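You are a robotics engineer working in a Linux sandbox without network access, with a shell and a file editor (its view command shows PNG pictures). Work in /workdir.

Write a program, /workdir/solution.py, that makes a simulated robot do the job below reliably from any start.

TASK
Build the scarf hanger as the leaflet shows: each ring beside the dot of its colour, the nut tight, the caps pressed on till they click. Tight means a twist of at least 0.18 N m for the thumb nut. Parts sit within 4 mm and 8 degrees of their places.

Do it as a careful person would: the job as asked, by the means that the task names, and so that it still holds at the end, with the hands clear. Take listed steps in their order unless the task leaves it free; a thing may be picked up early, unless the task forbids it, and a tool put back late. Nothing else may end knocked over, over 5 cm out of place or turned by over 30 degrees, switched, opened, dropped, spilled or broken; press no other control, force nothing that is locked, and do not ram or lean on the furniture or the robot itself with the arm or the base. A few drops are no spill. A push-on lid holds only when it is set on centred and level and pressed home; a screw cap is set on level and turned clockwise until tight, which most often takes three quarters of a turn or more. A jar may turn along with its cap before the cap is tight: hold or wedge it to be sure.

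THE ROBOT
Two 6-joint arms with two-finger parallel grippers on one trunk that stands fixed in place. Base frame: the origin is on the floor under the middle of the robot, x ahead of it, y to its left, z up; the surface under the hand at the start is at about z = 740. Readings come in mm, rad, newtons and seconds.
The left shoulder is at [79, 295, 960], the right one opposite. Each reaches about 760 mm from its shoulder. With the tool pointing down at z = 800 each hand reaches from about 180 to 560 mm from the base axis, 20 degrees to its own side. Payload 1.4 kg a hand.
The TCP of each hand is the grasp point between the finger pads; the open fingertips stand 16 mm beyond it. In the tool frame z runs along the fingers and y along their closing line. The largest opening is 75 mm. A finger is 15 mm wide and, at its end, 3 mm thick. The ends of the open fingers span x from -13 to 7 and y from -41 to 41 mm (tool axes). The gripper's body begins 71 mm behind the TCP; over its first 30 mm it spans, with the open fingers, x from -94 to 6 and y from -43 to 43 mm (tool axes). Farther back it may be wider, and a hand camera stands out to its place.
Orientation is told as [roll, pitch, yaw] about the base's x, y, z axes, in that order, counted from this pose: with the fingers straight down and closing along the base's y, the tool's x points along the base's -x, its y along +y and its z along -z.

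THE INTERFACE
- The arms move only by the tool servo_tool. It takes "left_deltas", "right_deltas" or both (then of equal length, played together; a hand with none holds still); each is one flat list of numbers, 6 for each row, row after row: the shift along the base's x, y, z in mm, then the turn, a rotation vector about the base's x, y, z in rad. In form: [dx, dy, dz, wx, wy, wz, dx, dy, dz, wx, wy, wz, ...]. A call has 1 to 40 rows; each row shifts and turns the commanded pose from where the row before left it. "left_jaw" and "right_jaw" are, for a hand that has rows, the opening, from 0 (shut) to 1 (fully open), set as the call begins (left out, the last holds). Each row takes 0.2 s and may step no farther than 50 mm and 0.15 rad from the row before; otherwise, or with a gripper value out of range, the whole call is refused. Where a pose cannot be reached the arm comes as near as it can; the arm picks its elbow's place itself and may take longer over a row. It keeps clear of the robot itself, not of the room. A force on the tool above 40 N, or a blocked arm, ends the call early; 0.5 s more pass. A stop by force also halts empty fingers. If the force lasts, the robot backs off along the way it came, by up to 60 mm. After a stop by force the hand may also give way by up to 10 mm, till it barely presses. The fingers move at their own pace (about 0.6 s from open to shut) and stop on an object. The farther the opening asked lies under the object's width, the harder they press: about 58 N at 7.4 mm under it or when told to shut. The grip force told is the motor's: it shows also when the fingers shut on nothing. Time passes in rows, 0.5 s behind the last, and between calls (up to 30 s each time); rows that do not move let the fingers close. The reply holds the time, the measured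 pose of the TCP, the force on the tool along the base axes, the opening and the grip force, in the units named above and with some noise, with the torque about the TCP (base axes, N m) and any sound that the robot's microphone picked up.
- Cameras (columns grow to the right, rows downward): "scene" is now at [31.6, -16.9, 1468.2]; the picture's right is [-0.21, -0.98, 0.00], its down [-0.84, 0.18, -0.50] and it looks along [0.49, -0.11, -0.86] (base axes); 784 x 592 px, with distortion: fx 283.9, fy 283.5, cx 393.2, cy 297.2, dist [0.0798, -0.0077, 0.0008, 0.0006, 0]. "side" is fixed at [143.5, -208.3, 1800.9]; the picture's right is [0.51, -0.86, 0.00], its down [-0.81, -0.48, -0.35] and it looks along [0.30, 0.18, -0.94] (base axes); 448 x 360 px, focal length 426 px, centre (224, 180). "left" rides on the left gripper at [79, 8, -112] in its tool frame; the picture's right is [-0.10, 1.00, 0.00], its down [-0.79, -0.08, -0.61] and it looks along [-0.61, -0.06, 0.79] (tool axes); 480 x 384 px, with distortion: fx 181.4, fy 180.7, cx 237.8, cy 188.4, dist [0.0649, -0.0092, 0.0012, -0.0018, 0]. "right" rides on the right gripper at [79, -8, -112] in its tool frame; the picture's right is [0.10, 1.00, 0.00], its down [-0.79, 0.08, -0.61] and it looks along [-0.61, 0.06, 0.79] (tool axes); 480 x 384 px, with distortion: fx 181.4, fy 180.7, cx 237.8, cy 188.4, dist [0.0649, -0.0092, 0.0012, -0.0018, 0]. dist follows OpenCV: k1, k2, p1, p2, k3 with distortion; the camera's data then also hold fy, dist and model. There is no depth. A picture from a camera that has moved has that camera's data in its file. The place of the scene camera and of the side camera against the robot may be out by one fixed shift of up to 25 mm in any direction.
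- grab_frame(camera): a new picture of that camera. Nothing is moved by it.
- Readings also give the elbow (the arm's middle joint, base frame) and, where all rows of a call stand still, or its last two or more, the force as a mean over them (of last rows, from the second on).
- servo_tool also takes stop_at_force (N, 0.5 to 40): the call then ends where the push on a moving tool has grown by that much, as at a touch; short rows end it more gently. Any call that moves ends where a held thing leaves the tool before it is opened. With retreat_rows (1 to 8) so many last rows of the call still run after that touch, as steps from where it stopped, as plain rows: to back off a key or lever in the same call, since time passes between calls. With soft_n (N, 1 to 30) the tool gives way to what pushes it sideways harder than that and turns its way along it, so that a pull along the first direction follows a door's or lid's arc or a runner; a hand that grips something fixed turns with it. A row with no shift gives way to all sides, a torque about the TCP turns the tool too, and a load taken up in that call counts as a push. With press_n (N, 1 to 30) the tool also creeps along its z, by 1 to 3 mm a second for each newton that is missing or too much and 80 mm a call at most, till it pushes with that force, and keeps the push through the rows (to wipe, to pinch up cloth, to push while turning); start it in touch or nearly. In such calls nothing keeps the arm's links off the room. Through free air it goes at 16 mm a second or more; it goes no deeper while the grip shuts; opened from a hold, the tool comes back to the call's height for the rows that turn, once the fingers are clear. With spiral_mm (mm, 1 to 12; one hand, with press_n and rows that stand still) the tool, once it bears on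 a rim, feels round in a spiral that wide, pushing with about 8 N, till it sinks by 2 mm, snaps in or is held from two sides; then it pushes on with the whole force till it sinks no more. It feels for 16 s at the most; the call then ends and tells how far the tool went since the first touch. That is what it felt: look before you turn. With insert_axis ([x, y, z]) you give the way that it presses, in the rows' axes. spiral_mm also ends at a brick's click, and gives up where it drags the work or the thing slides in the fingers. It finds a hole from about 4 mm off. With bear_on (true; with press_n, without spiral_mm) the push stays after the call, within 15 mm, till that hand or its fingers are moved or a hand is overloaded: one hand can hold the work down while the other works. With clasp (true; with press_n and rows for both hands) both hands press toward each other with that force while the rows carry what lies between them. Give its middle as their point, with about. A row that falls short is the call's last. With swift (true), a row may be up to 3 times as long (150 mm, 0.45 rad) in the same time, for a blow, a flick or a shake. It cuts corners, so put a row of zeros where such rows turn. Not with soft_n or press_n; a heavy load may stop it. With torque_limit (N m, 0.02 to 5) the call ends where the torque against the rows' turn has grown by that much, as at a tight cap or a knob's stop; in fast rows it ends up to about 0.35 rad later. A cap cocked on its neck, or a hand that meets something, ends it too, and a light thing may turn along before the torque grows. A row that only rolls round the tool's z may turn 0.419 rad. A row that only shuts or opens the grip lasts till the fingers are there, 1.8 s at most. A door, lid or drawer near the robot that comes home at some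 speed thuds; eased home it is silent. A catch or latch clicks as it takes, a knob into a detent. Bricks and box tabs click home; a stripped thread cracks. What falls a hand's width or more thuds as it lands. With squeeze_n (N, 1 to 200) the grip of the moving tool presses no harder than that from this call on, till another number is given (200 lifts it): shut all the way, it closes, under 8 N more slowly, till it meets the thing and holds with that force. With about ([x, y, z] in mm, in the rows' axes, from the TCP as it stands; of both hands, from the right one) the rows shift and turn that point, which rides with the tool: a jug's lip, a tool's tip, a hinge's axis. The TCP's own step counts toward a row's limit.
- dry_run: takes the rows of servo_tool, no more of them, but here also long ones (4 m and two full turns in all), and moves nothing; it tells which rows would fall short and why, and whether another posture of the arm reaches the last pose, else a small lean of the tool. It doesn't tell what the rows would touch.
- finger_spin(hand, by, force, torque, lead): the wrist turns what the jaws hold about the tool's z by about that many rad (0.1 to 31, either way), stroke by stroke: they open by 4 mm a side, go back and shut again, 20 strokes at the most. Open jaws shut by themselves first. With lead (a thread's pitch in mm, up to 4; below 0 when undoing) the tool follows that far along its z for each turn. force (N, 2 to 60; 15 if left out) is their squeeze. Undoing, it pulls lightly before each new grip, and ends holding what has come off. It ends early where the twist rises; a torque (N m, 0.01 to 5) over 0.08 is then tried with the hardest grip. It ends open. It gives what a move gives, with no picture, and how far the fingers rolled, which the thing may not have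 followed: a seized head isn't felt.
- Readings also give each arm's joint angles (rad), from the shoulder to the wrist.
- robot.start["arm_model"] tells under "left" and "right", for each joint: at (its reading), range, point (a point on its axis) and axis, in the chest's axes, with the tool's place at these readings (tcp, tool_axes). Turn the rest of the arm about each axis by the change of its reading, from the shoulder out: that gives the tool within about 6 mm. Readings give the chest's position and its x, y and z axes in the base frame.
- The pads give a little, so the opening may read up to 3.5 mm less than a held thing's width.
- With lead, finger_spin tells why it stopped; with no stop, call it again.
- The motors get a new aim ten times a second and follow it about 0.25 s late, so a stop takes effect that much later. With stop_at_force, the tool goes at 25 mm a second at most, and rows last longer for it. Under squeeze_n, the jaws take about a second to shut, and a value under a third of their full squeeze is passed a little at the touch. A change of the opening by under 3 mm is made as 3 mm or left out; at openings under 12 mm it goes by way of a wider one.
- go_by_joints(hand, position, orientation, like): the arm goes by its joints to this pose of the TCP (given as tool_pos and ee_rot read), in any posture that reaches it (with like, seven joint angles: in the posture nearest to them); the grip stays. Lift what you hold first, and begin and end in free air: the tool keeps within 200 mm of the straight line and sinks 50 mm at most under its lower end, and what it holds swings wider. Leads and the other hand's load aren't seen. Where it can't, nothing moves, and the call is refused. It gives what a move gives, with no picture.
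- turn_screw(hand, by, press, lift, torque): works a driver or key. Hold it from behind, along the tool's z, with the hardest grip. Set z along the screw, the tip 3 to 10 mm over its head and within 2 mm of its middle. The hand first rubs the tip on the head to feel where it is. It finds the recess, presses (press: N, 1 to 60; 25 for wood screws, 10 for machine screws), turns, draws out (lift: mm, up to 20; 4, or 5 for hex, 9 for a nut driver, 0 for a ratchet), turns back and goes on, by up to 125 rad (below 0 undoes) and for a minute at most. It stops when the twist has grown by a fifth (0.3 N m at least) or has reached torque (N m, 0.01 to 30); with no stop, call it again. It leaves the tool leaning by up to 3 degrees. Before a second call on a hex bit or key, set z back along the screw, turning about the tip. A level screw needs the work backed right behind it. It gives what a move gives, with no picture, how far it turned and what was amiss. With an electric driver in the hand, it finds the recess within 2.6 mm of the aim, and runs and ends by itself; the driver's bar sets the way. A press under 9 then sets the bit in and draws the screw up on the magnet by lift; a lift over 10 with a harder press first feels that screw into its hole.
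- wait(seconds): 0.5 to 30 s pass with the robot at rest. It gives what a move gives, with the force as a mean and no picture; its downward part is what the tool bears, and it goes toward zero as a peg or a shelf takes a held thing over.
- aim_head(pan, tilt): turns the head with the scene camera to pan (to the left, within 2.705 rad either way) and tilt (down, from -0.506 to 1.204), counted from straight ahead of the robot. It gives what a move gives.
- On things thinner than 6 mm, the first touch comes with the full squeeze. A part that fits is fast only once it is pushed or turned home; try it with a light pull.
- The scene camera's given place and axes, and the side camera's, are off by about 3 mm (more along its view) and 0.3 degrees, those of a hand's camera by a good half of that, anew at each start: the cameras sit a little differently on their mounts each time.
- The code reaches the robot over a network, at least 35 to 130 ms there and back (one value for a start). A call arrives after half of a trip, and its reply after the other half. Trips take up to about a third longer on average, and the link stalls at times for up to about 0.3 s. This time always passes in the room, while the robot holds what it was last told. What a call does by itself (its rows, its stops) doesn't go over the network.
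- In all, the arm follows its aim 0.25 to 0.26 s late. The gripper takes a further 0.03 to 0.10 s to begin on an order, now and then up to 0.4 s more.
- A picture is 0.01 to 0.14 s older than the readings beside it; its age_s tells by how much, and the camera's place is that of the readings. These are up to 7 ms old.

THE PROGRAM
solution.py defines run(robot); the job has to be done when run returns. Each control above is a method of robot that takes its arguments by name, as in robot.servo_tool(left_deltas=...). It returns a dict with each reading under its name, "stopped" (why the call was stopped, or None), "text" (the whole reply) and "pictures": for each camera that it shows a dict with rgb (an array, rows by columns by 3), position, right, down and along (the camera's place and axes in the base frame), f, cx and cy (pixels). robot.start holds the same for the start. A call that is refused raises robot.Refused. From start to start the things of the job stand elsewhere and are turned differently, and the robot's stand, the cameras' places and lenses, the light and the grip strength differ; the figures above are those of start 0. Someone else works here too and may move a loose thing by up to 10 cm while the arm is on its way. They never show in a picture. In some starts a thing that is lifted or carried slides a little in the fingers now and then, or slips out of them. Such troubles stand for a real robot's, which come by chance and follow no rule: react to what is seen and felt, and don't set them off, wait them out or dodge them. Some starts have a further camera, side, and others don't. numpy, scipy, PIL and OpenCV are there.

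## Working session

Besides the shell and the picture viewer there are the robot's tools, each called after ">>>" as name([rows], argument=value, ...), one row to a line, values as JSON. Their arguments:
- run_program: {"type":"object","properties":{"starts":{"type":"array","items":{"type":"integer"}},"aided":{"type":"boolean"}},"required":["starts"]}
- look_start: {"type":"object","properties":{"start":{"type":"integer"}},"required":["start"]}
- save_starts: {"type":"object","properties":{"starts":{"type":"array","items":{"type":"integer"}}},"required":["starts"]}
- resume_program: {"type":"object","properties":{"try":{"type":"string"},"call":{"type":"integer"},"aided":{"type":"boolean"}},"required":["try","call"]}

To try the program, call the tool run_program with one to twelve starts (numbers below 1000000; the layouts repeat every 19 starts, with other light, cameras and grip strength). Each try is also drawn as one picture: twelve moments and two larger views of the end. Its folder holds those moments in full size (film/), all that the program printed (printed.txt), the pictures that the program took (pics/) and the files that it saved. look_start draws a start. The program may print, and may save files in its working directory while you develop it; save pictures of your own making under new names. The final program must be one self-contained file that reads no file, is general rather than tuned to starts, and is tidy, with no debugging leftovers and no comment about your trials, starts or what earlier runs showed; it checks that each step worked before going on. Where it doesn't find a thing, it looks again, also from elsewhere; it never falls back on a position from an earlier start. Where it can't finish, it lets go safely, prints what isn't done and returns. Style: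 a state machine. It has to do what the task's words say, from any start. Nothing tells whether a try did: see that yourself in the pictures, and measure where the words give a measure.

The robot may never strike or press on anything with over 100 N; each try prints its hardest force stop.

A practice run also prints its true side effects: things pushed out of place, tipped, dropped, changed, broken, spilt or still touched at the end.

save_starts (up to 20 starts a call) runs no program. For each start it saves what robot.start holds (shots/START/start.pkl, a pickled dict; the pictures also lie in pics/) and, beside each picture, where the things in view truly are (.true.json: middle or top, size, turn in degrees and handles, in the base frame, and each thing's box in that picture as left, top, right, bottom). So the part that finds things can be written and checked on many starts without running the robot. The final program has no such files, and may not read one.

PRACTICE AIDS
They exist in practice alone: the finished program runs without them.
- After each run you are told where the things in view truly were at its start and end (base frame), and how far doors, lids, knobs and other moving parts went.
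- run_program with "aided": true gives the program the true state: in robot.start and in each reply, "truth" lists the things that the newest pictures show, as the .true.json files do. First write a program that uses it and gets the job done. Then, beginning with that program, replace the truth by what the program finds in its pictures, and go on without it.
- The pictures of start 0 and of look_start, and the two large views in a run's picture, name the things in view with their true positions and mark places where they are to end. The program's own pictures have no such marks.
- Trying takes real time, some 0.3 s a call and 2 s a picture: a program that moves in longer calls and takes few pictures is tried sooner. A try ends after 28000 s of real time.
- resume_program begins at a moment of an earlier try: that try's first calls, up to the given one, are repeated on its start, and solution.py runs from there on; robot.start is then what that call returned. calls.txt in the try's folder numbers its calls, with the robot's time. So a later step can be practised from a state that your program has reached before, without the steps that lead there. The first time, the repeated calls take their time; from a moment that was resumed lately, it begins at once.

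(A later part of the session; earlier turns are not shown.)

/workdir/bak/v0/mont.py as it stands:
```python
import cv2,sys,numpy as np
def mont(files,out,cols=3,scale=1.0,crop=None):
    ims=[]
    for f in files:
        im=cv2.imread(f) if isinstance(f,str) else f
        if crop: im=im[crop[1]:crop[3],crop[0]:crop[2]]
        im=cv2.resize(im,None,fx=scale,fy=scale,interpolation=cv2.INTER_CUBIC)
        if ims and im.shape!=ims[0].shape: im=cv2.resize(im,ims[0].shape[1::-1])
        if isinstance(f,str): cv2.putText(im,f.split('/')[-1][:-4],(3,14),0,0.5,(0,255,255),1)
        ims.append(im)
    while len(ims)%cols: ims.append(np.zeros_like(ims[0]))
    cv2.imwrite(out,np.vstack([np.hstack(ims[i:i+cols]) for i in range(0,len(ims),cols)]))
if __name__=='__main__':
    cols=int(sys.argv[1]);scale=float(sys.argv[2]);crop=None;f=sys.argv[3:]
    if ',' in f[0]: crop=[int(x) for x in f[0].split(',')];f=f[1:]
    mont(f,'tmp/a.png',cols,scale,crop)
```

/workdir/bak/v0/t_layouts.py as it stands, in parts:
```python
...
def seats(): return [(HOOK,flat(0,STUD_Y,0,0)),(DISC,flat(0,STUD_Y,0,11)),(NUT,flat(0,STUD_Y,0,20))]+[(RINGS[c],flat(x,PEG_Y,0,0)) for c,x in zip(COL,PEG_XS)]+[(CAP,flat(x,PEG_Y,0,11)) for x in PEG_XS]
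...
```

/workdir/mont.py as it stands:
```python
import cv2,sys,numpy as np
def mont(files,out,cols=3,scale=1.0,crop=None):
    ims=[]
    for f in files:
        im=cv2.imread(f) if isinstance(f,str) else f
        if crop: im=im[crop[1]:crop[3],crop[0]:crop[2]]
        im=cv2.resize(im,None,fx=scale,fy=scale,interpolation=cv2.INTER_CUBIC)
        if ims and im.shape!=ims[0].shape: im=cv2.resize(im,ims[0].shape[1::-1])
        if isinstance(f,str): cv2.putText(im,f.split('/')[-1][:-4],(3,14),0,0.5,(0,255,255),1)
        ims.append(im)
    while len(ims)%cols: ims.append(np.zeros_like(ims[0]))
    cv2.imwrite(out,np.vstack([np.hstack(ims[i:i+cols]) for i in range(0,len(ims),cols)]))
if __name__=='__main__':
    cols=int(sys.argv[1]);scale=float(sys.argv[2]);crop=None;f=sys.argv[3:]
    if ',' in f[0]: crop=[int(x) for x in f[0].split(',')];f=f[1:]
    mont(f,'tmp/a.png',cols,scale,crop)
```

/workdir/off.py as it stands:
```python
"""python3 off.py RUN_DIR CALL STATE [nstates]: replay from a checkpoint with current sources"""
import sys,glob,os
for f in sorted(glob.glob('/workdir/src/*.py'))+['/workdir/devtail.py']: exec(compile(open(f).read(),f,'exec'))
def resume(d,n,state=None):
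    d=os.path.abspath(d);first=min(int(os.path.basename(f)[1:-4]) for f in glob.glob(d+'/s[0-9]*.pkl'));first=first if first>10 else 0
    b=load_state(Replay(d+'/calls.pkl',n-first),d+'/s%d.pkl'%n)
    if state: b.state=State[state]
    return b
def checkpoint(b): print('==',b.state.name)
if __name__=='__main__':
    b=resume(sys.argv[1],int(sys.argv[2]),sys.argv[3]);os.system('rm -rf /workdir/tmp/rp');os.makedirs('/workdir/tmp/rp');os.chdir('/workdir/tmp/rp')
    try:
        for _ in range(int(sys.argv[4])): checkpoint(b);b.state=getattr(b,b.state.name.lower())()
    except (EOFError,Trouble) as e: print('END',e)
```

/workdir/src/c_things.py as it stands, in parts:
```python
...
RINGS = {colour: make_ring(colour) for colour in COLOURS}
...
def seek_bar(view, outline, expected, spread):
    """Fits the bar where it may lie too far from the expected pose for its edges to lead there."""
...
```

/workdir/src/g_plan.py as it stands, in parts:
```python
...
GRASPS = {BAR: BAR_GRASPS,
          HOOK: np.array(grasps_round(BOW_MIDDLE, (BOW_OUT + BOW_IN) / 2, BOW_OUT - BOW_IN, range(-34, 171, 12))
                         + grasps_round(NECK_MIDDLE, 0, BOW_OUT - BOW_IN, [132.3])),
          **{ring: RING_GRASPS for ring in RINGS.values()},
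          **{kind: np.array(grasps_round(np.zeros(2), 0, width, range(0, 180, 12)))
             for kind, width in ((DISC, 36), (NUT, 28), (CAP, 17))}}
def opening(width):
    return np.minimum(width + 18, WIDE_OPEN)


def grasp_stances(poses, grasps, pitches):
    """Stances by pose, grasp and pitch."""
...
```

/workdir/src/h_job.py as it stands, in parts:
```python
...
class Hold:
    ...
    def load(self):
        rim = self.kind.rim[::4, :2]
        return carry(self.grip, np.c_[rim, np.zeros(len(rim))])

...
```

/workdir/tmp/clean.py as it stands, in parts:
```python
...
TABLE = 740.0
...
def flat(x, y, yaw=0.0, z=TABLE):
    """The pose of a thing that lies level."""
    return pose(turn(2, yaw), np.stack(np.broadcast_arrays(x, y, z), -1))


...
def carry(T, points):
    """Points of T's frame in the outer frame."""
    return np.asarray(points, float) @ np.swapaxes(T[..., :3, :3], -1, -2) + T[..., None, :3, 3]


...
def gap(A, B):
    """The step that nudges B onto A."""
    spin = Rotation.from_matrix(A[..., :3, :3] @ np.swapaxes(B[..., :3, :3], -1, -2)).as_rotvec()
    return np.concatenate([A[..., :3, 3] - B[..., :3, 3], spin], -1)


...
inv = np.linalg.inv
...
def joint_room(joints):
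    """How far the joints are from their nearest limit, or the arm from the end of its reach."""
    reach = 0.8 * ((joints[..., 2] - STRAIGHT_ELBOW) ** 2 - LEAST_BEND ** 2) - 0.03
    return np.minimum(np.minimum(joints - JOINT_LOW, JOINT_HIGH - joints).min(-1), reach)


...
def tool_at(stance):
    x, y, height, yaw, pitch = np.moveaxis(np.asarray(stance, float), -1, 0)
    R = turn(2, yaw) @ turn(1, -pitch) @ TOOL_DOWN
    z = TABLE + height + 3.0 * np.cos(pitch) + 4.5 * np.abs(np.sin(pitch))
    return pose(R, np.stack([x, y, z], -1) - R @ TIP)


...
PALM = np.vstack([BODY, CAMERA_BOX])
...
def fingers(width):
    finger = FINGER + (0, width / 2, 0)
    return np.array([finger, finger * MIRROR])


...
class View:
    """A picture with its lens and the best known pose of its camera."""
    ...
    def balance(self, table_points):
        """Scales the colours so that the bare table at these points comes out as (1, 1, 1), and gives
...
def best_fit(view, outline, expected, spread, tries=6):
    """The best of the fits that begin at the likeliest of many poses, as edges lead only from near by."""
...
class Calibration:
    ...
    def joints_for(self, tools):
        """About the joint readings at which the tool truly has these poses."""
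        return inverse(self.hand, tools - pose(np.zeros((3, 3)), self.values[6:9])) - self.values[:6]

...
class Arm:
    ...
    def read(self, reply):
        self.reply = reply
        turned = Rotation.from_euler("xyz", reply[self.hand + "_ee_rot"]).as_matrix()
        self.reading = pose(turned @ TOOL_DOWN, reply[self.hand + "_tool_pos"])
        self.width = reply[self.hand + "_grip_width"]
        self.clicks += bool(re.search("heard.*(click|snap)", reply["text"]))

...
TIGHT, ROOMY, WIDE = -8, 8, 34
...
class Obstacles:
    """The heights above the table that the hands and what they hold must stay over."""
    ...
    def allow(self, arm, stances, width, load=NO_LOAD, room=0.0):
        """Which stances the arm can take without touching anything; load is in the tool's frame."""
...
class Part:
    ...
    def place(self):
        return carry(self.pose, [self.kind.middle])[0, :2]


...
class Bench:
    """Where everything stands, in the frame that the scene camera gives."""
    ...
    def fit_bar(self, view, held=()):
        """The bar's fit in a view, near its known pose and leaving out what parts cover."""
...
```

```bash
cd /workdir && P=runs/043_start185/pics; python3 mont.py 3 1.0 $P/612_right.png $P/614_right.png $P/620_right.png $P/625_left.png $P/636_right.png $P/639_right.png; sed -n 110,257p src/c_things.py
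```

```text
def dotted_bar(colours):
    """The bar's outline with its coloured dots."""
    dots = [arc((x + DOT_SHIFT, DOT_Y), DOT_RADIUS, 20, mark(BAR_TOP), tint_of(COLOURS[colour], WOOD))
            for x, colour in zip(PEG_XS, colours)]
    return np.vstack([BAR.outline, *dots])


# ---------------------------------------------------------------- finding things

def log_colours(rgb):
    """Hue as log(red / green) and log(blue / green), and log lightness."""
    r, g, b = np.moveaxis(np.log(np.maximum(rgb, 0) + 0.03), -1, 0)
    return np.stack([r - g, b - g], -1), np.log(np.maximum(rgb.mean(-1), 0) + 0.03)


def hue_likeness(hues, wanted):
    ratio = (hues[..., 0] + 1j * hues[..., 1]) / complex(*wanted)
    return np.clip(np.abs(ratio) / 0.7, 0, 1) * np.exp(-(np.angle(ratio) / 0.4) ** 2)


class TopView:
    """A part of the table, as a view shows it, redrawn from straight above."""
    STEP = 2.0

    def __init__(self, view, low, high, height=8.0):
        self.low = np.array(low, float)
        x, y = (np.arange(a, b, self.STEP) for a, b in zip(low, high))
        self.places = np.stack(np.meshgrid(x, y, [TABLE + height], indexing="ij"), -1)[:, :, 0]
        pixels = view.project(self.places).astype(np.float32)
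        self.valid = view.shows(pixels, border=1)
        smooth = cv2.GaussianBlur(view.rgb, (0, 0), 0.6)
        self.hues, self.light = log_colours(cv2.remap(smooth, pixels[..., 0], pixels[..., 1], cv2.INTER_LINEAR))
        levels = np.clip(np.where(self.valid, self.light, 0) * 60 + 128, 0, 255).astype(np.uint8)
        self.contrast = self.light - (cv2.medianBlur(levels, 25) - 128.0) / 60

    def shows(self, place, radius=14):
        cells = np.round((disc_points(place, radius) - self.low) / self.STEP).astype(int)
        return bool((cells >= 0).all() and (cells < self.valid.shape).all() and self.valid[tuple(cells.T)].all())

    def likeness(self, kind):
        if kind.hue is None:
            grey = np.exp(-(norm(self.hues - (-0.04, 0.06), axis=-1) / 0.2) ** 4)
            like = np.clip(self.contrast / kind.light, 0, 1) * grey
        else:
            like = hue_likeness(self.hues, kind.hue)
        return np.where(self.valid, like, np.nan)

    def scores(self, kind, like, places, yaw):
        """How much of the kind's colour lies inside its rim, less how much lies outside, at each place."""
        rim = kind.rim[::3]
        probes = np.array([rim[:, :2] - 2.8 * rim[:, 2:4], rim[:, :2] + 6.0 * rim[:, 2:4]]) @ turn(2, yaw)[:2, :2].T
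        cells = np.round((places[:, None, None] + probes - self.low) / self.STEP).astype(int) + 1
        like = np.pad(like, 1, constant_values=np.nan)
        values = like[cells[..., 0].clip(0, like.shape[0] - 1), cells[..., 1].clip(0, like.shape[1] - 1)]
        shown = np.maximum(np.isfinite(values).sum(-1), [0.75 * len(rim), 1])
        return (np.nansum(values, -1) / shown) @ [1, -1]

    def score(self, kind, T):
        near = T[:2, 3] + np.r_[disc_points((0, 0), 2, 6), [(0, 0)]]
        return self.scores(kind, self.likeness(kind), near, yaw_of(T)).max()

    def matches(self, kind, count=1):
        """The level poses at which the kind's rim fits best, with their scores."""
        like = self.likeness(kind)
        distance = cv2.distanceTransform((~(like > 0.3)).astype(np.uint8), cv2.DIST_L2, 3)
        seeds = distance < np.where(self.valid, 3, 8 if kind.is_round else 25) / self.STEP
        stride = 1 + int(np.sqrt(seeds.sum() / (6000 if kind.is_round else 1500)))
        seeds = self.low + np.argwhere(seeds[::stride, ::stride]) * stride * self.STEP
        yaws = np.zeros(1) if kind.is_round else np.radians(np.arange(0, 360, 5))
        scores = np.stack([self.scores(kind, like, seeds, yaw) for yaw in yaws], -1)
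        found = []
        while len(found) < count and scores.size and scores.max() > 0:
            i, k = np.unravel_index(scores.argmax(), scores.shape)
            found.append((scores[i, k], flat(*seeds[i], yaws[k])))
            scores[norm(seeds - seeds[i], axis=1) < (50 if kind is BAR else 15)] = 0
        return found


def seek_bar(view, outline, expected, spread):
    """Fits the bar where it may lie too far from the expected pose for its edges to lead there."""
    like = hue_likeness(log_colours(cv2.GaussianBlur(view.rgb, (0, 0), 1.0))[0], BAR.hue)
    dots = np.vstack([arc((x + DOT_SHIFT, DOT_Y), DOT_RADIUS, 4, mark(BAR_TOP), hollow=True) for x in PEG_XS])
    rim, chance = np.vstack([BAR.rim[::2], dots]), np.random.default_rng(0)
    steps = chance.normal(size=(4000, 6))
    for width in (14, 11, 8, 6, 5, 4, 3):
        poses, sides = nudged(expected, steps * spread), []
        for side in (-width, np.where(np.arange(len(rim)) < len(rim) - len(dots), width, 4)[:, None]):
            pixels = view.project(carry(poses, np.c_[rim[:, :2] + side * rim[:, 2:4], rim[:, 5]]))
            shown = view.shows(pixels)
            u, v = np.moveaxis(np.round(pixels).astype(int) * shown[..., None], -1, 0)
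            sides.append((like[v, u] * shown).sum(1) / (shown.sum(1) + 3))
        best = steps[np.argsort(sides[1] - sides[0] + 0.002 * (steps ** 2).sum(1))[:60]]
        steps = np.r_[best, chance.multivariate_normal(best.mean(0), 1.6 * np.cov(best.T), 1500)]
    begin = nudged(expected, best[:10].mean(0) * spread)
    fits = [Fit(view, outline, expected, 2 * spread, (5, 4, 3, 2.5, 1.5, 1.5), begin @ flat(x, 0, 0, 0))
            for x in (0, -8, 8, -16, 16)]
    return max(fits, key=lambda fit: fit.count)


def lying_spread(kind, shift=10.0, height=1.0, tilt=0.005):
    return np.array([shift, shift, height, tilt, tilt, 1e-3 if kind.is_round else shift / 40])


def find_leaflet(view, low, high):
    """The pose of the middle of the leaflet's foot, with y pointing behind it."""
    light = log_colours(cv2.GaussianBlur(view.rgb, (0, 0), 1.0))[1]
    rim = LEAFLET_FACE[::2]
    probes = [carry(LEAFLET_UPRIGHT, np.c_[rim[:, :2] + k * rim[:, 2:4], np.zeros(len(rim))]) for k in (-6, 7)]
    x, y, yaw = np.meshgrid(np.arange(low[0], high[0], 8), np.arange(low[1], high[1], 8),
                            np.radians(np.arange(-116, -63, 2)))
    poses = flat(x.ravel(), y.ravel(), yaw.ravel())
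    scores = []
    for some in np.array_split(poses, 20):
        inside, outside = (np.round(view.project(carry(some, p))).astype(int) for p in probes)
        inside, outside = (light[p[..., 1].clip(0, light.shape[0] - 1), p[..., 0].clip(0, light.shape[1] - 1)]
                           for p in (inside, outside))
        scores.append((np.clip(inside - outside, -0.25, 0.25) + np.clip(inside, -0.5, 0.3)).mean(1))
    best = poses[np.concatenate(scores).argmax()]
    fit = Fit(view, LEAFLET_FACE, best @ LEAFLET_UPRIGHT, [20, 20, 2, 0.02, 0.02, 0.1])
    return levelled(fit.pose @ inv(LEAFLET_UPRIGHT)) if fit.share > 0.4 else None


def find_table(view, bar):
    """The corners of the table's top: the rectangle of its size round the bar that has most of its colour."""
    top = TopView(view, bar[:2, 3] - (380, 750), bar[:2, 3] + (200, 750), height=0)
    x, y = top.places[:, 0, 0], top.places[0, :, 1]
    colours = np.dstack([top.hues / 0.1, top.light / 0.6])

    def foreign(strips):
        return np.minimum(norm(np.median(strips, 0), axis=-1) ** 2, 1)

    beside_bar = np.abs(np.abs(y - bar[1, 3]) - 280) < 80
    front = x[np.argmax(np.cumsum(foreign(colours[x < bar[0, 3]].swapaxes(0, 1)[beside_bar]) - 0.7))]
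    across = foreign(colours[(x > front + 15) & (x < front + 200)])
    right = y[np.argmin(np.convolve(across, np.ones(int(TABLE_SIZE[1] / top.STEP)), "valid"))]
    return np.array([front, right]), (front, right) + TABLE_SIZE


def read_dots(view, bar):
    """The colour of the dot beside each peg."""
    hues = []
    for x in PEG_XS:
        patch = np.c_[disc_points((x + DOT_SHIFT, DOT_Y), 2.5), np.full(16, BAR_TOP)]
        hues.append(np.median(log_colours(view.colours(view.project(carry(bar, patch))))[0], 0))
    likeness = np.array([hue_likeness(np.array(hues), hue) for hue in COLOURS.values()]).T
    pegs, colours = linear_sum_assignment(likeness, maximize=True)
    return [list(COLOURS)[k] for k in colours] if np.sum(likeness[pegs, colours] > 0.15) >= 4 else None
```

View /workdir/tmp/a.png

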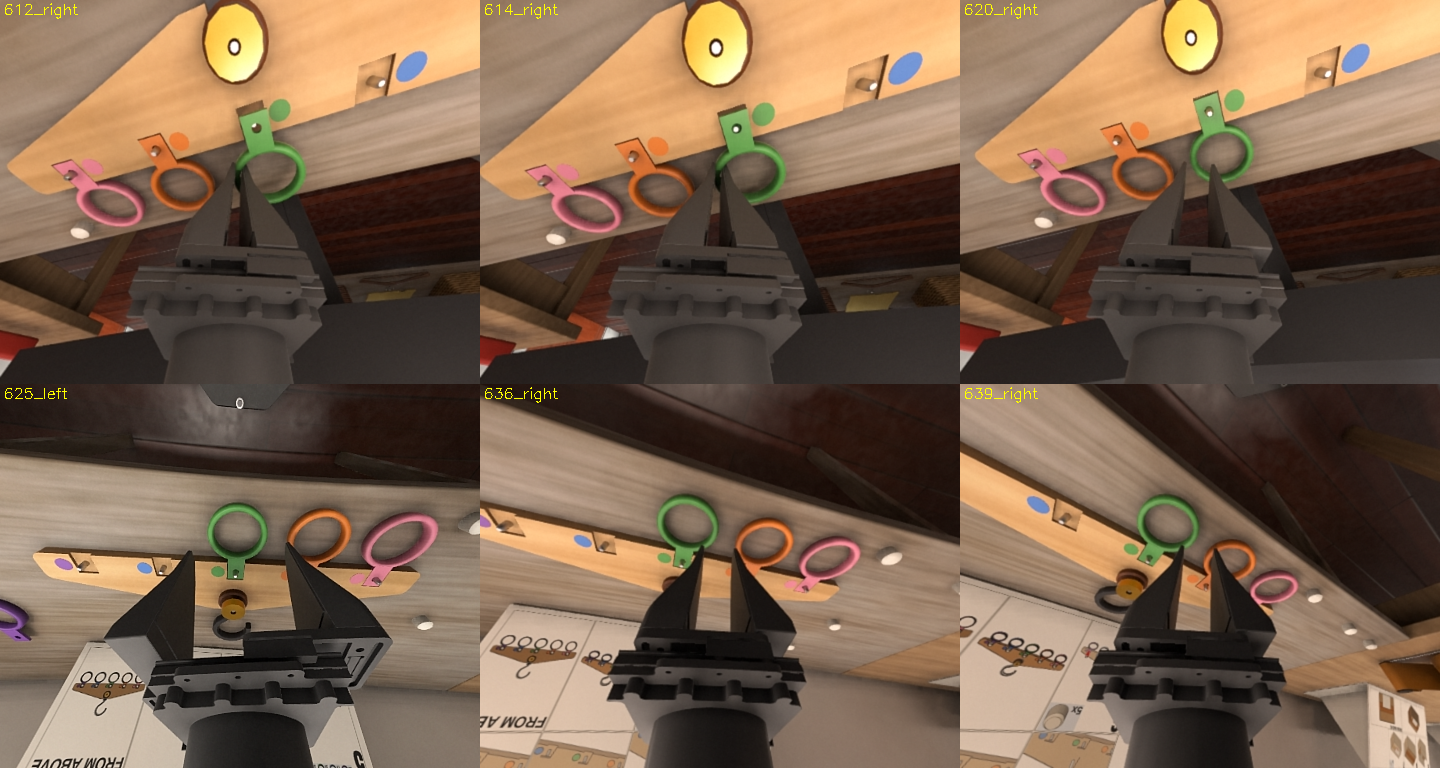

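```bash
cd /workdir && cat runs/043_start185/pics/620_right.json | tr -d ' \n' | cut -c1-600; echo; sed -n 1,181p src/b_view.py; grep -h "SEATED.*ring" runs/03[1-9]*/printed.txt | head -3
```

```text
{"position":[424.7,3.3,906.6],"right":[-0.2864,-0.958,-0.0164],"down":[-0.7819,0.2238,0.5818],"along":[-0.5537,0.1794,-0.8132],"f":181.4,"cx":237.8,"cy":188.4,"fy":180.7,"dist":[0.0649,-0.0092,0.0012,-0.0018,0],"model":"radial","age_s":0.02}



# ---------------------------------------------------------------- pictures

class View:
    """A picture with its lens and the best known pose of its camera."""

    def __init__(self, picture):
        self.rgb = np.asarray(picture["rgb"], np.float32)
        u, _, v = np.linalg.svd(np.array([picture["right"], picture["down"], picture["along"]], float).T)
        self.pose = pose(u @ v, picture["position"])
        self.focal = np.array([picture["f"], picture.get("fy", picture["f"])])
        self.centre = np.array([picture["cx"], picture["cy"]])
        self.dist = np.array(picture.get("dist", np.zeros(5)), float)
        self.hidden = np.zeros(self.rgb.shape[:2], np.uint8)

    def within(self, frame):
        """The same view in another frame."""
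        view = copy.copy(self)
        view.pose = inv(frame) @ self.pose
        return view

    def project(self, points):
        c = (np.asarray(points, float) - self.pose[:3, 3]) @ self.pose[:3, :3]
        depth = np.maximum(c[..., 2], np.maximum(0.45 * np.hypot(c[..., 0], c[..., 1]), 1e-6))
        x, y = c[..., 0] / depth, c[..., 1] / depth
        k1, k2, p1, p2 = self.dist[:4]
        r = x * x + y * y
        g = 1 + k1 * r + k2 * r * r
        bent = [x * g + 2 * p1 * x * y + p2 * (r + 2 * x * x), y * g + p1 * (r + 2 * y * y) + 2 * p2 * x * y]
        return np.stack(bent, -1) * self.focal + self.centre

    def shows(self, pixels, border=3):
        """Which pixels lie in the picture and are not hidden."""
        rows, cols = self.hidden.shape
        u, v = np.round(pixels[..., 0]).astype(int), np.round(pixels[..., 1]).astype(int)
        inside = (u >= border) & (u < cols - border) & (v >= border) & (v < rows - border)
        return inside & (self.hidden[v.clip(0, rows - 1), u.clip(0, cols - 1)] == 0)

    def hide(self, points, margin=2):
        """Marks what lies behind the convex hull of these points."""
        sight = points - self.pose[:3, 3]
        points = points[sight @ self.pose[:3, 2] > 0.2 * norm(sight, axis=1)]
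        if len(points):
            hull = cv2.convexHull(np.round(self.project(points)).astype(np.int32))
            cv2.fillConvexPoly(self.hidden, hull, 1)
            cv2.polylines(self.hidden, [hull], True, 1, 2 * margin + 1)

    def balance(self, table_points):
        """Scales the colours so that the bare table at these points comes out as (1, 1, 1), and gives
        overexposed wood its hue back."""
        pixels = self.project(table_points)
        pixels = pixels[self.shows(pixels)]
        colours = 1 + (self.colours(pixels) if len(pixels) > 30 else self.rgb[self.hidden == 0][::17])
        usual = np.median(colours, 0)
        for _ in range(3):
            apart = np.abs(np.log(colours / usual)).max(1)
            usual = np.median(colours[apart <= max(0.25, np.quantile(apart, 0.2))], 0)
        raw, self.rgb = self.rgb, self.rgb / usual.astype(np.float32)
        r, g, b = np.moveaxis(self.rgb, -1, 0)
        np.maximum(g, b / np.exp(WOOD[1]), out=g, where=(raw[..., 1] > 248) & (raw[..., 2] < 230))
        np.maximum(r, g * np.exp(WOOD[0]), out=r, where=(raw[..., 0] > 248) & (b < 0.92 * g))

    def colours(self, pixels):
        at = [pixels[..., 1], pixels[..., 0]]
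        return np.stack([map_coordinates(self.rgb[..., k], at, order=1, mode="nearest") for k in range(3)], -1)


# An outline has one row for each sample of an edge: its place (x, y), its outward normal (2), the
# wall that stands on it (foot z, top z, rounding at the foot, rounding at the top) and the tint (3)
# that grows from the outside to the inside, or ANY_TINT where any change of colour will do.
ANY_TINT = np.zeros(3)


def contrast(change, tints):
    """How much a change of colour, from the outside to the inside, looks like an edge."""
    return np.where(np.any(tints, -1), (change * tints).sum(-1), 0.6 * norm(change, axis=-1))


def line(a, b, count, wall, tint=ANY_TINT):
    """Samples along a straight edge that has the thing on its left."""
    a, b = np.array(a, float), np.array(b, float)
    along = (b - a) / norm(b - a)
    places = a + (b - a) * ((np.arange(count) + 0.5) / count)[:, None]
    return np.c_[places, np.tile(np.r_[along[1], -along[0], wall, tint], (count, 1))]


def arc(centre, radius, count, wall, tint=ANY_TINT, span=(0, 360), hollow=False):
    """Samples along a round edge; a hollow one has the thing on its outside."""
    angles = np.radians(span[0] + (span[1] - span[0]) * (np.arange(count) + 0.5) / count)
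    out = np.c_[np.cos(angles), np.sin(angles)]
    return np.c_[centre + radius * out, -out if hollow else out, np.tile(np.r_[wall, tint], (count, 1))]


def mark(z):
    """The wall of a flat mark or of a sharp rim."""
    return z, z, 0, 0


def silhouette(outline, T, eye):
    """The points of an outline that bound the thing as seen from eye, and their outward normals."""
    local_eye = carry(inv(T), [eye])[0]
    out = np.c_[outline[:, 2:4], np.zeros(len(outline))]
    foot, top, foot_round, top_round = outline[:, 4:8].T
    points = np.c_[outline[:, :2], top]
    normals = np.cross(np.cross(UP, out), local_eye - points)
    normals /= norm(normals, axis=1, keepdims=True)
    far = normals[:, 2] > 0
    points[:, 2] = np.where(far, top - top_round, foot + foot_round)
    points += np.where(far, top_round, foot_round)[:, None] * (normals - out)
    return carry(T, points), normals @ T[:3, :3].T


def find_edges(view, points, normals, tints, reach):
    """Seeks each edge within reach pixels across its expected place. Gives which were in view, how far
    off each was found, how strong it was, and the pixels that it shifts for each mm of the point."""
    pixels = view.project(points)
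    slopes = np.stack([view.project(points + 0.1 * axis) - pixels for axis in np.eye(3)], -1) / 0.1
    along = np.einsum("nij,nj->ni", slopes, np.cross(normals, points - view.pose[:3, 3]))
    along /= norm(along, axis=1, keepdims=True) + 1e-9
    across = along[:, ::-1] * [1, -1]
    across *= np.sign(np.einsum("ni,nij,nj->n", across, slopes, normals))[:, None]
    half = 2 if reach < 4 else 4
    steps = 0.5 * np.arange(-int(2 * reach) - half - 1, int(2 * reach) + half + 2)
    grid = pixels[:, None, None] + across[:, None, None] * steps[:, None, None]
    grid = grid + along[:, None, None] * np.array([[-0.9], [0], [0.9]])
    profile = cv2.GaussianBlur(view.colours(grid).mean(2), (5, 1), 1.0, borderType=cv2.BORDER_REPLICATE)
    drop, steps = contrast(profile[:, :-2 * half] - profile[:, 2 * half:], tints[:, None]), steps[half:-half]
    best = np.argmax(drop[:, 1:-1] * np.exp(-0.5 * (steps[1:-1] / reach) ** 2), 1) + 1
    before, peak, after = (drop[np.arange(len(best)), best + k] for k in (-1, 0, 1))
    offsets = steps[best] + 0.25 * np.clip((before - after) / np.minimum(before - 2 * peak + after, -1e-9), -2, 2)
    strength = np.where((peak >= before) & (peak >= after), peak, 0)
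    return view.shows(pixels), offsets, strength, np.einsum("ni,nij->nj", across, slopes)


class Fit:
    """An outline fitted to the edges in a picture, from an expected pose with the given spread.

    The seventh unknown is the swelling of the outline by blur, in pixels."""
    EDGE_NOISE, SWELL, FAINT = 0.35, 0.25, 0.03

    def __init__(self, view, outline, expected, spread, reaches=(6, 4, 2.5, 1.5, 1.5), begin=None):
        self.pose, self.swell = expected if begin is None else begin, 0.0
        prior = np.diag(np.r_[spread, self.SWELL] ** -2.0)
        for reach in reaches:
            points, normals = silhouette(outline, self.pose, view.pose[:3, 3])
            self.seen, offsets, strength, slopes = find_edges(view, points, normals, outline[:, 8:], reach)
            found = self.seen & (strength > self.FAINT)
            J = np.c_[slopes, np.cross(points - self.pose[:3, 3], slopes), np.ones(len(points))]
            pull = prior @ np.r_[gap(expected, self.pose), 0]
            noise, step = max(self.EDGE_NOISE, reach / 5), np.r_[np.zeros(6), self.swell]
            for scale in (3, 1.5, 1, 1, 1):
                weights = found / ((scale * noise) ** 2 + (offsets - J @ step) ** 2)
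                self.information = (J.T * weights) @ J
                step = np.linalg.solve(self.information + prior, J.T @ (weights * offsets) + pull)
            self.pose, self.swell = nudged(self.pose, step), step[6]
        self.misses = offsets - J @ step
        self.agree = found & (np.abs(self.misses) < 0.8)
        self.count = int(self.agree.sum())
        self.share = self.count / max(self.seen.sum(), 1)
        surprise = np.sum((gap(self.pose, expected) / spread) ** 2) / 2
        self.score = np.minimum(strength[self.agree] / 0.2, 1).sum() - surprise


def best_fit(view, outline, expected, spread, tries=6):
    """The best of the fits that begin at the likeliest of many poses, as edges lead only from near by."""
    eye = view.pose[:3, 3]
    points, normals = silhouette(outline, expected, eye)
    across = 1.7 * normals * norm(points - eye, axis=1, keepdims=True) / view.focal[0]
    steps = 1.3 * np.random.default_rng(0).normal(size=(200000 // len(outline), 6))
    moves = nudged(expected, steps * spread) @ inv(expected)
    smooth, sides = cv2.GaussianBlur(view.rgb, (0, 0), 0.7), []
    for side in (-1, 1):
        pixels = view.project(carry(moves, points + side * across))
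        u, v = np.moveaxis(np.round(pixels).astype(int) * view.shows(pixels)[..., None], -1, 0)
        sides.append(np.where(u[..., None] > 0, smooth[v, u], np.nan))
    edges = np.clip(contrast(sides[0] - sides[1], outline[:, 8:]) / 0.2, -0.3, 1)
    scores = np.nansum(edges, 1) - (steps ** 2).sum(1) / 2
    begins = [expected, *(moves[np.argsort(-scores)[:3 * tries:3]] @ expected)]
    return max((Fit(view, outline, expected, spread, (3, 2, 1.5, 1.5), begin) for begin in begins),
               key=lambda fit: fit.score)
SEATED pink ring n83/0.66 p[387.59  57.93 740.22] r[ -0.44   0.72 -90.2 ] sw-0.03 [-0.53  1.18 -0.81 -0.01  0.01  0.  ]
SEATED orange ring n74/0.69 p[386.66 -22.89 741.98] r[  0.62   0.61 -91.26] sw-0.01 [ 0.38 -0.58  0.67  0.01  0.01 -0.01]
SEATED green ring n79/0.63 p[384.95 -97.77 741.66] r[  1.38  -0.14 -90.73] sw-0.04 [-0.   -0.15  1.26  0.02 -0.01 -0.01]
```

```bash
cd /workdir && cat > t50.py <<'E'
exec(open('/workdir/off.py').read().split("if __name__")[0])
import json
from PIL import Image
def note(*a,**k): pass
d='runs/043_start185/pics/'
cols=['pink','orange','green','blue','purple']
bench=Bench(flat(421,-6,np.radians(-89)),cols,np.array([300.,-470]),np.array([695.,464]),flat(600,-21,np.radians(-94)))
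for s in bench.seats[:6]: s.filled=True
for f in ['620_right','625_left','636_right','639_right','650_left','664_right','681_right']:
    p=json.load(open(d+f+'.json'));p['rgb']=np.array(Image.open(d+f+'.png').convert('RGB'));v=View(p)
    v.balance(bench.bare)
    fit=seek_bar(v,bench.bar_outline,bench.bar,np.array([20,20,12,.06,.06,.06]))
    v.pose=bench.bar@inv(fit.pose)@v.pose
    fit=bench.fit_bar(v);bar=fit.pose;s=bench.seats[5]
    r=best_fit(v,s.kind.outline,bar@s.pose,np.array([0.7,0.7,3,.04,.04,.04]))
    print(f,fit.count,round(fit.share,2),r.count,round(r.share,2),gap(inv(bar)@r.pose,s.pose).round(2))
E
python3 t50.py; grep -h "SEATED.*\(ring\|hook\)" runs/03[1-9]*/printed.txt | sed 's/.*n[0-9]*\/\([0-9.]*\) .*\[\(.*\)\]$/\1 \2/' | python3 -c "
import sys,numpy as np
a=np.array([[float(x) for x in l.split()] for l in sys.stdin]);print(len(a))
for n,v in (('share',a[:,0]),('xy',np.hypot(a[:,1],a[:,2])),('z',a[:,3]),('yaw',abs(a[:,6]))): print(n,np.quantile(v,[0,.01,.05,.5,.95,.99,1]).round(3))
"
```

```text
620_right 122 0.9 68 0.54 [-0.09  0.42  2.17  0.03 -0.04  0.02]
625_left 164 0.8 81 0.64 [-0.28 -1.31  0.96 -0.01 -0.02  0.02]
636_right 156 0.85 80 0.63 [ 0.28 -0.96  0.53 -0.01 -0.02  0.  ]
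639_right 102 0.71 77 0.61 [-0.37 -0.72  0.46 -0.   -0.    0.02]
650_left 130 0.62 89 0.71 [-0.64 -0.64  2.72  0.04 -0.    0.02]
664_right 159 0.85 77 0.61 [ 0.55 -0.85  0.95 -0.   -0.01 -0.  ]
681_right 164 0.77 86 0.68 [-0.74 -0.75  1.11  0.01 -0.01  0.03]
383
share [0.38 0.48 0.51 0.64 0.75 0.82 0.88]
xy [0.022 0.108 0.211 0.64  1.229 1.409 1.602]
z [-3.45  -1.851 -1.31  -0.01   1.597  2.584  3.32 ]
yaw [0.   0.   0.   0.01 0.02 0.03 0.05]
```

```bash
cd /workdir && grep -l "does not sit" runs/0[34]*/printed.txt | tr '\n' ' '; grep -h "does not sit" runs/0[34]*/printed.txt | sort | uniq -c; sed -n 95,209p src/a_geom.py; ls runs/043_start196/pics | grep png | tail -24 | tr '\n' ' '; ls runs | grep -E "start(6|25|44|63|82|101|120|139|158|177)$" | tr '\n' ' '
```

```text
runs/030_start71/printed.txt runs/032_start94/printed.txt runs/033_start122/printed.txt runs/039_start161/printed.txt runs/039_start174/printed.txt runs/043_start185/printed.txt       1 Trying to see that the part sits in its seat: the green ring does not sit in its seat.
      5 Trying to see that the part sits in its seat: the hook does not sit in its seat.

def wrapped(angle):
    return (angle + np.pi) % (2 * np.pi) - np.pi


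def sweep(first, last):
    """The angles after the first, up to the last, in steps that one row can turn."""
    return np.linspace(first, last, int(abs(last - first) / 0.12) + 2)[1:]


inv = np.linalg.inv
norm = np.linalg.norm


# ---------------------------------------------------------------- kinematics

ARM_BASE = {"left": np.array([60.0, 300.0, 960.0]), "right": np.array([60.0, -300.0, 960.0])}
LINKS = np.array([[20, 0, 0], [0, 0, 264], [245, 0, 60], [0, 0, -74], [0, 0, 0], [-44, 0, -166.3]])
JOINT_AXES = (2, 1, 1, 1, 0, 2)
STRAIGHT_ELBOW = -np.arctan2(LINKS[2, 0], LINKS[2, 2])
LEAST_BEND = 0.35  # A straighter arm lies far from where it is read.
JOINT_LOW = np.array([-2.0, -1.0, -1.5, -3.0, -1.4, -1.95])
JOINT_HIGH = np.array([2.0, 1.9, 1.38, -0.12, 1.4, 1.95])


def forward(hand, joints):
    """The tool's pose and the ends of the links, for any array of joint angles."""
    R, p, ends = np.eye(3), ARM_BASE[hand], []
    for i, axis in enumerate(JOINT_AXES):
        R = R @ turn(axis, joints[..., i])
        p = p + R @ LINKS[i]
        ends.append(p)
    return pose(R @ TOOL_DOWN, p), np.stack(ends, -2)


def inverse(hand, T, least_bend=0.0):
    """Joint angles for any array of tool poses; beyond its reach the elbow keeps the least bend."""
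    wrist = T[..., :3, 3] + T[..., :3, :3] @ LINKS[5] - ARM_BASE[hand]
    swing = np.arctan2(wrist[..., 1], wrist[..., 0])
    M = turn(2, -swing) @ T[..., :3, :3] @ TOOL_DOWN
    pitch = np.arctan2(M[..., 0, 2], M[..., 2, 2])
    out = np.hypot(wrist[..., 0], wrist[..., 1]) - LINKS[0, 0] - LINKS[3, 2] * np.sin(pitch)
    up = wrist[..., 2] - LINKS[3, 2] * np.cos(pitch)
    upper, fore = norm(LINKS[1]), norm(LINKS[2])
    span = np.minimum(np.hypot(out, up), np.sqrt(upper**2 + fore**2 + 2 * upper * fore * np.cos(least_bend)))
    shoulder = np.arctan2(out, up) - np.arccos(np.clip((upper**2 + span**2 - fore**2) / (2 * upper * span), -1, 1))
    elbow = np.arccos(np.clip((span**2 - upper**2 - fore**2) / (2 * upper * fore), -1, 1))
    elbow = elbow + STRAIGHT_ELBOW
    return np.stack([swing, shoulder, elbow, pitch - shoulder - elbow,
                     np.arcsin(np.clip(-M[..., 1, 2], -1, 1)), np.arctan2(M[..., 1, 0], M[..., 1, 1])], -1)


def joint_room(joints):
    """How far the joints are from their nearest limit, or the arm from the end of its reach."""
    reach = 0.8 * ((joints[..., 2] - STRAIGHT_ELBOW) ** 2 - LEAST_BEND ** 2) - 0.03
    return np.minimum(np.minimum(joints - JOINT_LOW, JOINT_HIGH - joints).min(-1), reach)


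def body_room(hand, points):
    """How far each set of a hand's points keeps from the robot's deck and from the foot of its arm."""
    deck = np.max([points[..., 0] - 178, np.abs(points[..., 1]) - 498, points[..., 2] - 883], 0)
    return np.minimum(deck, norm(points[..., :2] - ARM_BASE[hand][:2], axis=-1) - 78).min(-1)


# A stance is (x, y, height, yaw, pitch): where the fingertips are, how high above the table they end,
# and how the hand is turned about the vertical and leans about its closing line, which stays level.
TIP = np.array([0.5, 0.0, 13.0])


def tool_at(stance):
    x, y, height, yaw, pitch = np.moveaxis(np.asarray(stance, float), -1, 0)
    R = turn(2, yaw) @ turn(1, -pitch) @ TOOL_DOWN
    z = TABLE + height + 3.0 * np.cos(pitch) + 4.5 * np.abs(np.sin(pitch))
    return pose(R, np.stack([x, y, z], -1) - R @ TIP)


def stance_of(tool):
    yaw = np.arctan2(-tool[0, 1], tool[1, 1])
    lean = turn(2, -yaw) @ tool[:3, 2]
    stance = np.r_[carry(tool, [TIP])[0, :2], 0, yaw, np.arctan2(lean[0], -lean[2])]
    stance[2] = tool[2, 3] - tool_at(stance)[2, 3]
    return stance


def at_height(stance, height):
    stance = np.array(stance, float)
    stance[..., 2] = height
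    return stance


# The hand's shape in the tool's frame; a finger's y counts from its pad.
FINGER = np.array([[-3, 0, 15.5], [4, 0, 15.5], [-3, 3, 15.5], [4, 3, 15.5], [-10, 0, 7], [6, 0, 7], [-10, 4.5, 7],
                   [6, 4.5, 7], [-24, 7, -9], [6, 7, -9], [-42, 18, -30], [8, 18, -30], [-60, 0, -50],
                   [9, 27, -56], [-90, 27, -66]])
BODY = np.array([(x, y * half, z) for z, half, xs in ((-70, 45, (-95, -44, 9)), (-100, 38, (-92, -44, 4)),
                                                      (-130, 34, (-78, -44, -10)), (-160, 36, (-80, -44, -8)))
                 for x in xs for y in (-1, 0, 1)])
CAMERA_BOX = np.array([(x, y, z) for x, z in ((60, -110), (97, -97), (112, -117), (80, -145)) for y in (-26, 0, 26)])
PALM = np.vstack([BODY, CAMERA_BOX])
FINGER_EDGE = np.array([[-25.6, 37.72, -8.92], [-19.6, 37.41, -1.92], [-13.6, 37.3, 5.08], [-8.6, 37.37, 11.08],
                        [-3.6, 37.81, 17.08], [4.46, 38.8, 18.12], [5.4, 40.91, 14.26], [5.4, 41.97, 8.07],
                        [5.4, 43.07, 1.89], [5.4, 44.15, -4.3]])
FINGER_EDGE_NORMALS = np.array([[0, -1, 0]] * 5 + [[0.8, 0, 0.6]] + [[0, 0.9, 0.4]] * 4)
MIRROR = np.array([1, -1, 1])
WIDE_OPEN = 75.0


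# The far end of the forearm, the wrist, and its motor that sticks out, from the middle of the wrist.
WRIST = np.array([(92, y, z) for y, z in ((-30, 0), (30, 0), (-20, -24), (20, -24), (0, 30))]
                 + [(x, y, z) for x, z in ((45, -30), (0, 0), (30, 74)) for y in (-40, 0, 40)])


def fingers(width):
    finger = FINGER + (0, width / 2, 0)
    return np.array([finger, finger * MIRROR])
710_right.png 713_right.png 715_right.png 717_right.png 719_right.png 721_right.png 726_right.png 728_right.png 730_right.png 732_right.png 734_right.png 740_right.png 742_scene.png 744_right.png 746_scene.png 747_scene.png 748_scene.png 749_scene.png 750_scene.png 751_scene.png 752_scene.png 753_scene.png 754_scene.png 755_scene.png 026_start25 029_start44 030_start63 031_start82 032_start101 033_start120 037_start63 038_start158 039_start177 041_start6 042_start6 
```

```bash
cd /workdir && for r in 030_start71 032_start94 033_start122 039_start161 039_start174; do grep -B3 "does not sit" runs/$r/printed.txt | grep SEATED | cut -c1-150; done; grep "^==" runs/039_start177/printed.txt | grep PLAN | sed -n 8,12p; cat > t51.py <<'E'
exec(open('/workdir/off.py').read().split("if __name__")[0])
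def note(*a,**k): pass
d='runs/039_start177'
ns=[int(l.split()[1]) for l in open(d+'/printed.txt') if l.startswith('==') and 'PLAN' in l]
b=resume(d,ns[3]);be=b.bench
print(be.low,be.high,be.bar[:2,3],be.leaflet[:2,3],[(p.kind.name,p.place.round()) for p in be.parts if not p.kind.is_round]);print(b.arms[1].calibration.values.round(3))
arm=b.arms[1];K=RINGS['orange']
P=np.radians([32,40,47,54,60,66,72])
for dx in (0,10,20):
  T=flat(736+dx,-505,np.radians(111))@inv(flat(*K.middle[:2],0,0))
  st=grasp_stances(T,GRASPS[K],P);room=joint_room(arm.calibration.joints_for(tool_at(st)))
  ok=np.array([be.fixed[TIGHT].allow(arm,s,opening(g[3]),room=-1) for s,g in zip(st,GRASPS[K])])
  print(dx,room.max(0).round(2),np.where(ok,room,-9).max(0).round(2),GRASPS[K][room[:,2].argmax()].round(2))
for p in P:
  x=np.arange(600,900,2.);st=np.stack(np.broadcast_arrays(x,-300,2,0,p),-1);r=joint_room(arm.calibration.joints_for(tool_at(st)));o=Obstacles().allow(arm,st,24,room=-1)
  print(np.degrees(p).round(),x[r>0.06].max()-60,x[r>0].max()-60,o[r>0].any(), carry(tool_at(st[0]),np.vstack([*fingers(24),PALM]))[:,2].min()-TABLE, carry(tool_at(st[0]),PALM)[:,2].min()-TABLE)
E
python3 t51.py; P=runs/043_start196/pics; python3 mont.py 1 2.5 330,160,630,330 $P/755_scene.png
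```

```text
SEATED hook n79/0.64 p[420.53   1.25 742.88] r[ -2.17   0.98 -90.07] sw-0.10 [ 0.76 -0.39  3.02 -0.04  0.02 -0.01]
SEATED hook n74/0.64 p[439.42 -95.   743.61] r[-2.43  1.87 89.32] sw0.03 [-0.61 -0.43  2.75 -0.05  0.03 -0.01]
SEATED hook n66/0.59 p[388.19  -0.16 744.92] r[-1.14  1.8  92.14] sw0.10 [ 0.14 -0.4   3.32 -0.03  0.03 -0.02]
SEATED hook n77/0.60 p[465.02 -48.14 742.26] r[ -2.88   0.48 -94.81] sw0.08 [ 0.72  0.32  3.17 -0.05  0.01 -0.02]
SEATED hook n47/0.38 p[435.3  -87.94 741.2 ] r[-4.26 -0.79 89.51] sw-0.03 [ 0.93 -0.5  -0.68 -0.08 -0.02 -0.  ]
== 139 PLAN 307s real 254
== 165 PLAN 355s real 281
== 206 PLAN 410s real 322
== 233 PLAN 462s real 351
== 264 PLAN 508s real 383
[ 394.53 -564.66] [789.53 369.34] [536.56 -96.67] [676.65 -97.  ] [('hook', array([600., 348.])), ('pink ring', array([ 612., -571.])), ('orange ring', array([ 706., -429.])), ('green ring', array([ 521., -413.])), ('blue ring', array([ 565., -470.])), ('purple ring', array([ 587., -355.]))]
[ 0.01 -0.02  0.01 -0.03 -0.02  0.04 -5.61 10.95  3.83  0.    0.   -0.   -0.9   1.85 -7.01 -0.    0.   -0.  ]
0 [-0.13 -0.13 -0.13 -0.13 -0.03  0.13  0.25] [-0.13 -0.13 -0.13 -9.   -9.   -9.   -9.  ] [  0.   -43.5   -2.41  57.8 ]
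10 [-0.13 -0.13 -0.13 -0.13 -0.13  0.01  0.13] [-0.13 -0.13 -0.13 -9.   -9.   -9.   -9.  ] [  0.   -43.5   -2.41  57.8 ]
20 [-0.13 -0.13 -0.13 -0.13 -0.13 -0.1   0.02] [-0.13 -0.13 -0.13 -9.   -9.   -9.   -9.  ] [  0.   -43.5   -2.41  57.8 ]
32.0 610.0 614.0 True 2.9539433123114804 49.076862556221386
40.0 642.0 648.0 True 3.025809831245965 29.426561981282816
47.0 668.0 674.0 True 3.0723528816504313 11.781274138098638
54.0 692.0 696.0 False -6.389379843220468 -6.389379843220468
60.0 708.0 714.0 False -24.164718204934843 -24.164718204934843
66.0 722.0 726.0 False -41.65339043867675 -41.65339043867675
72.0 732.0 736.0 False -58.66378699171344 -58.66378699171344
```

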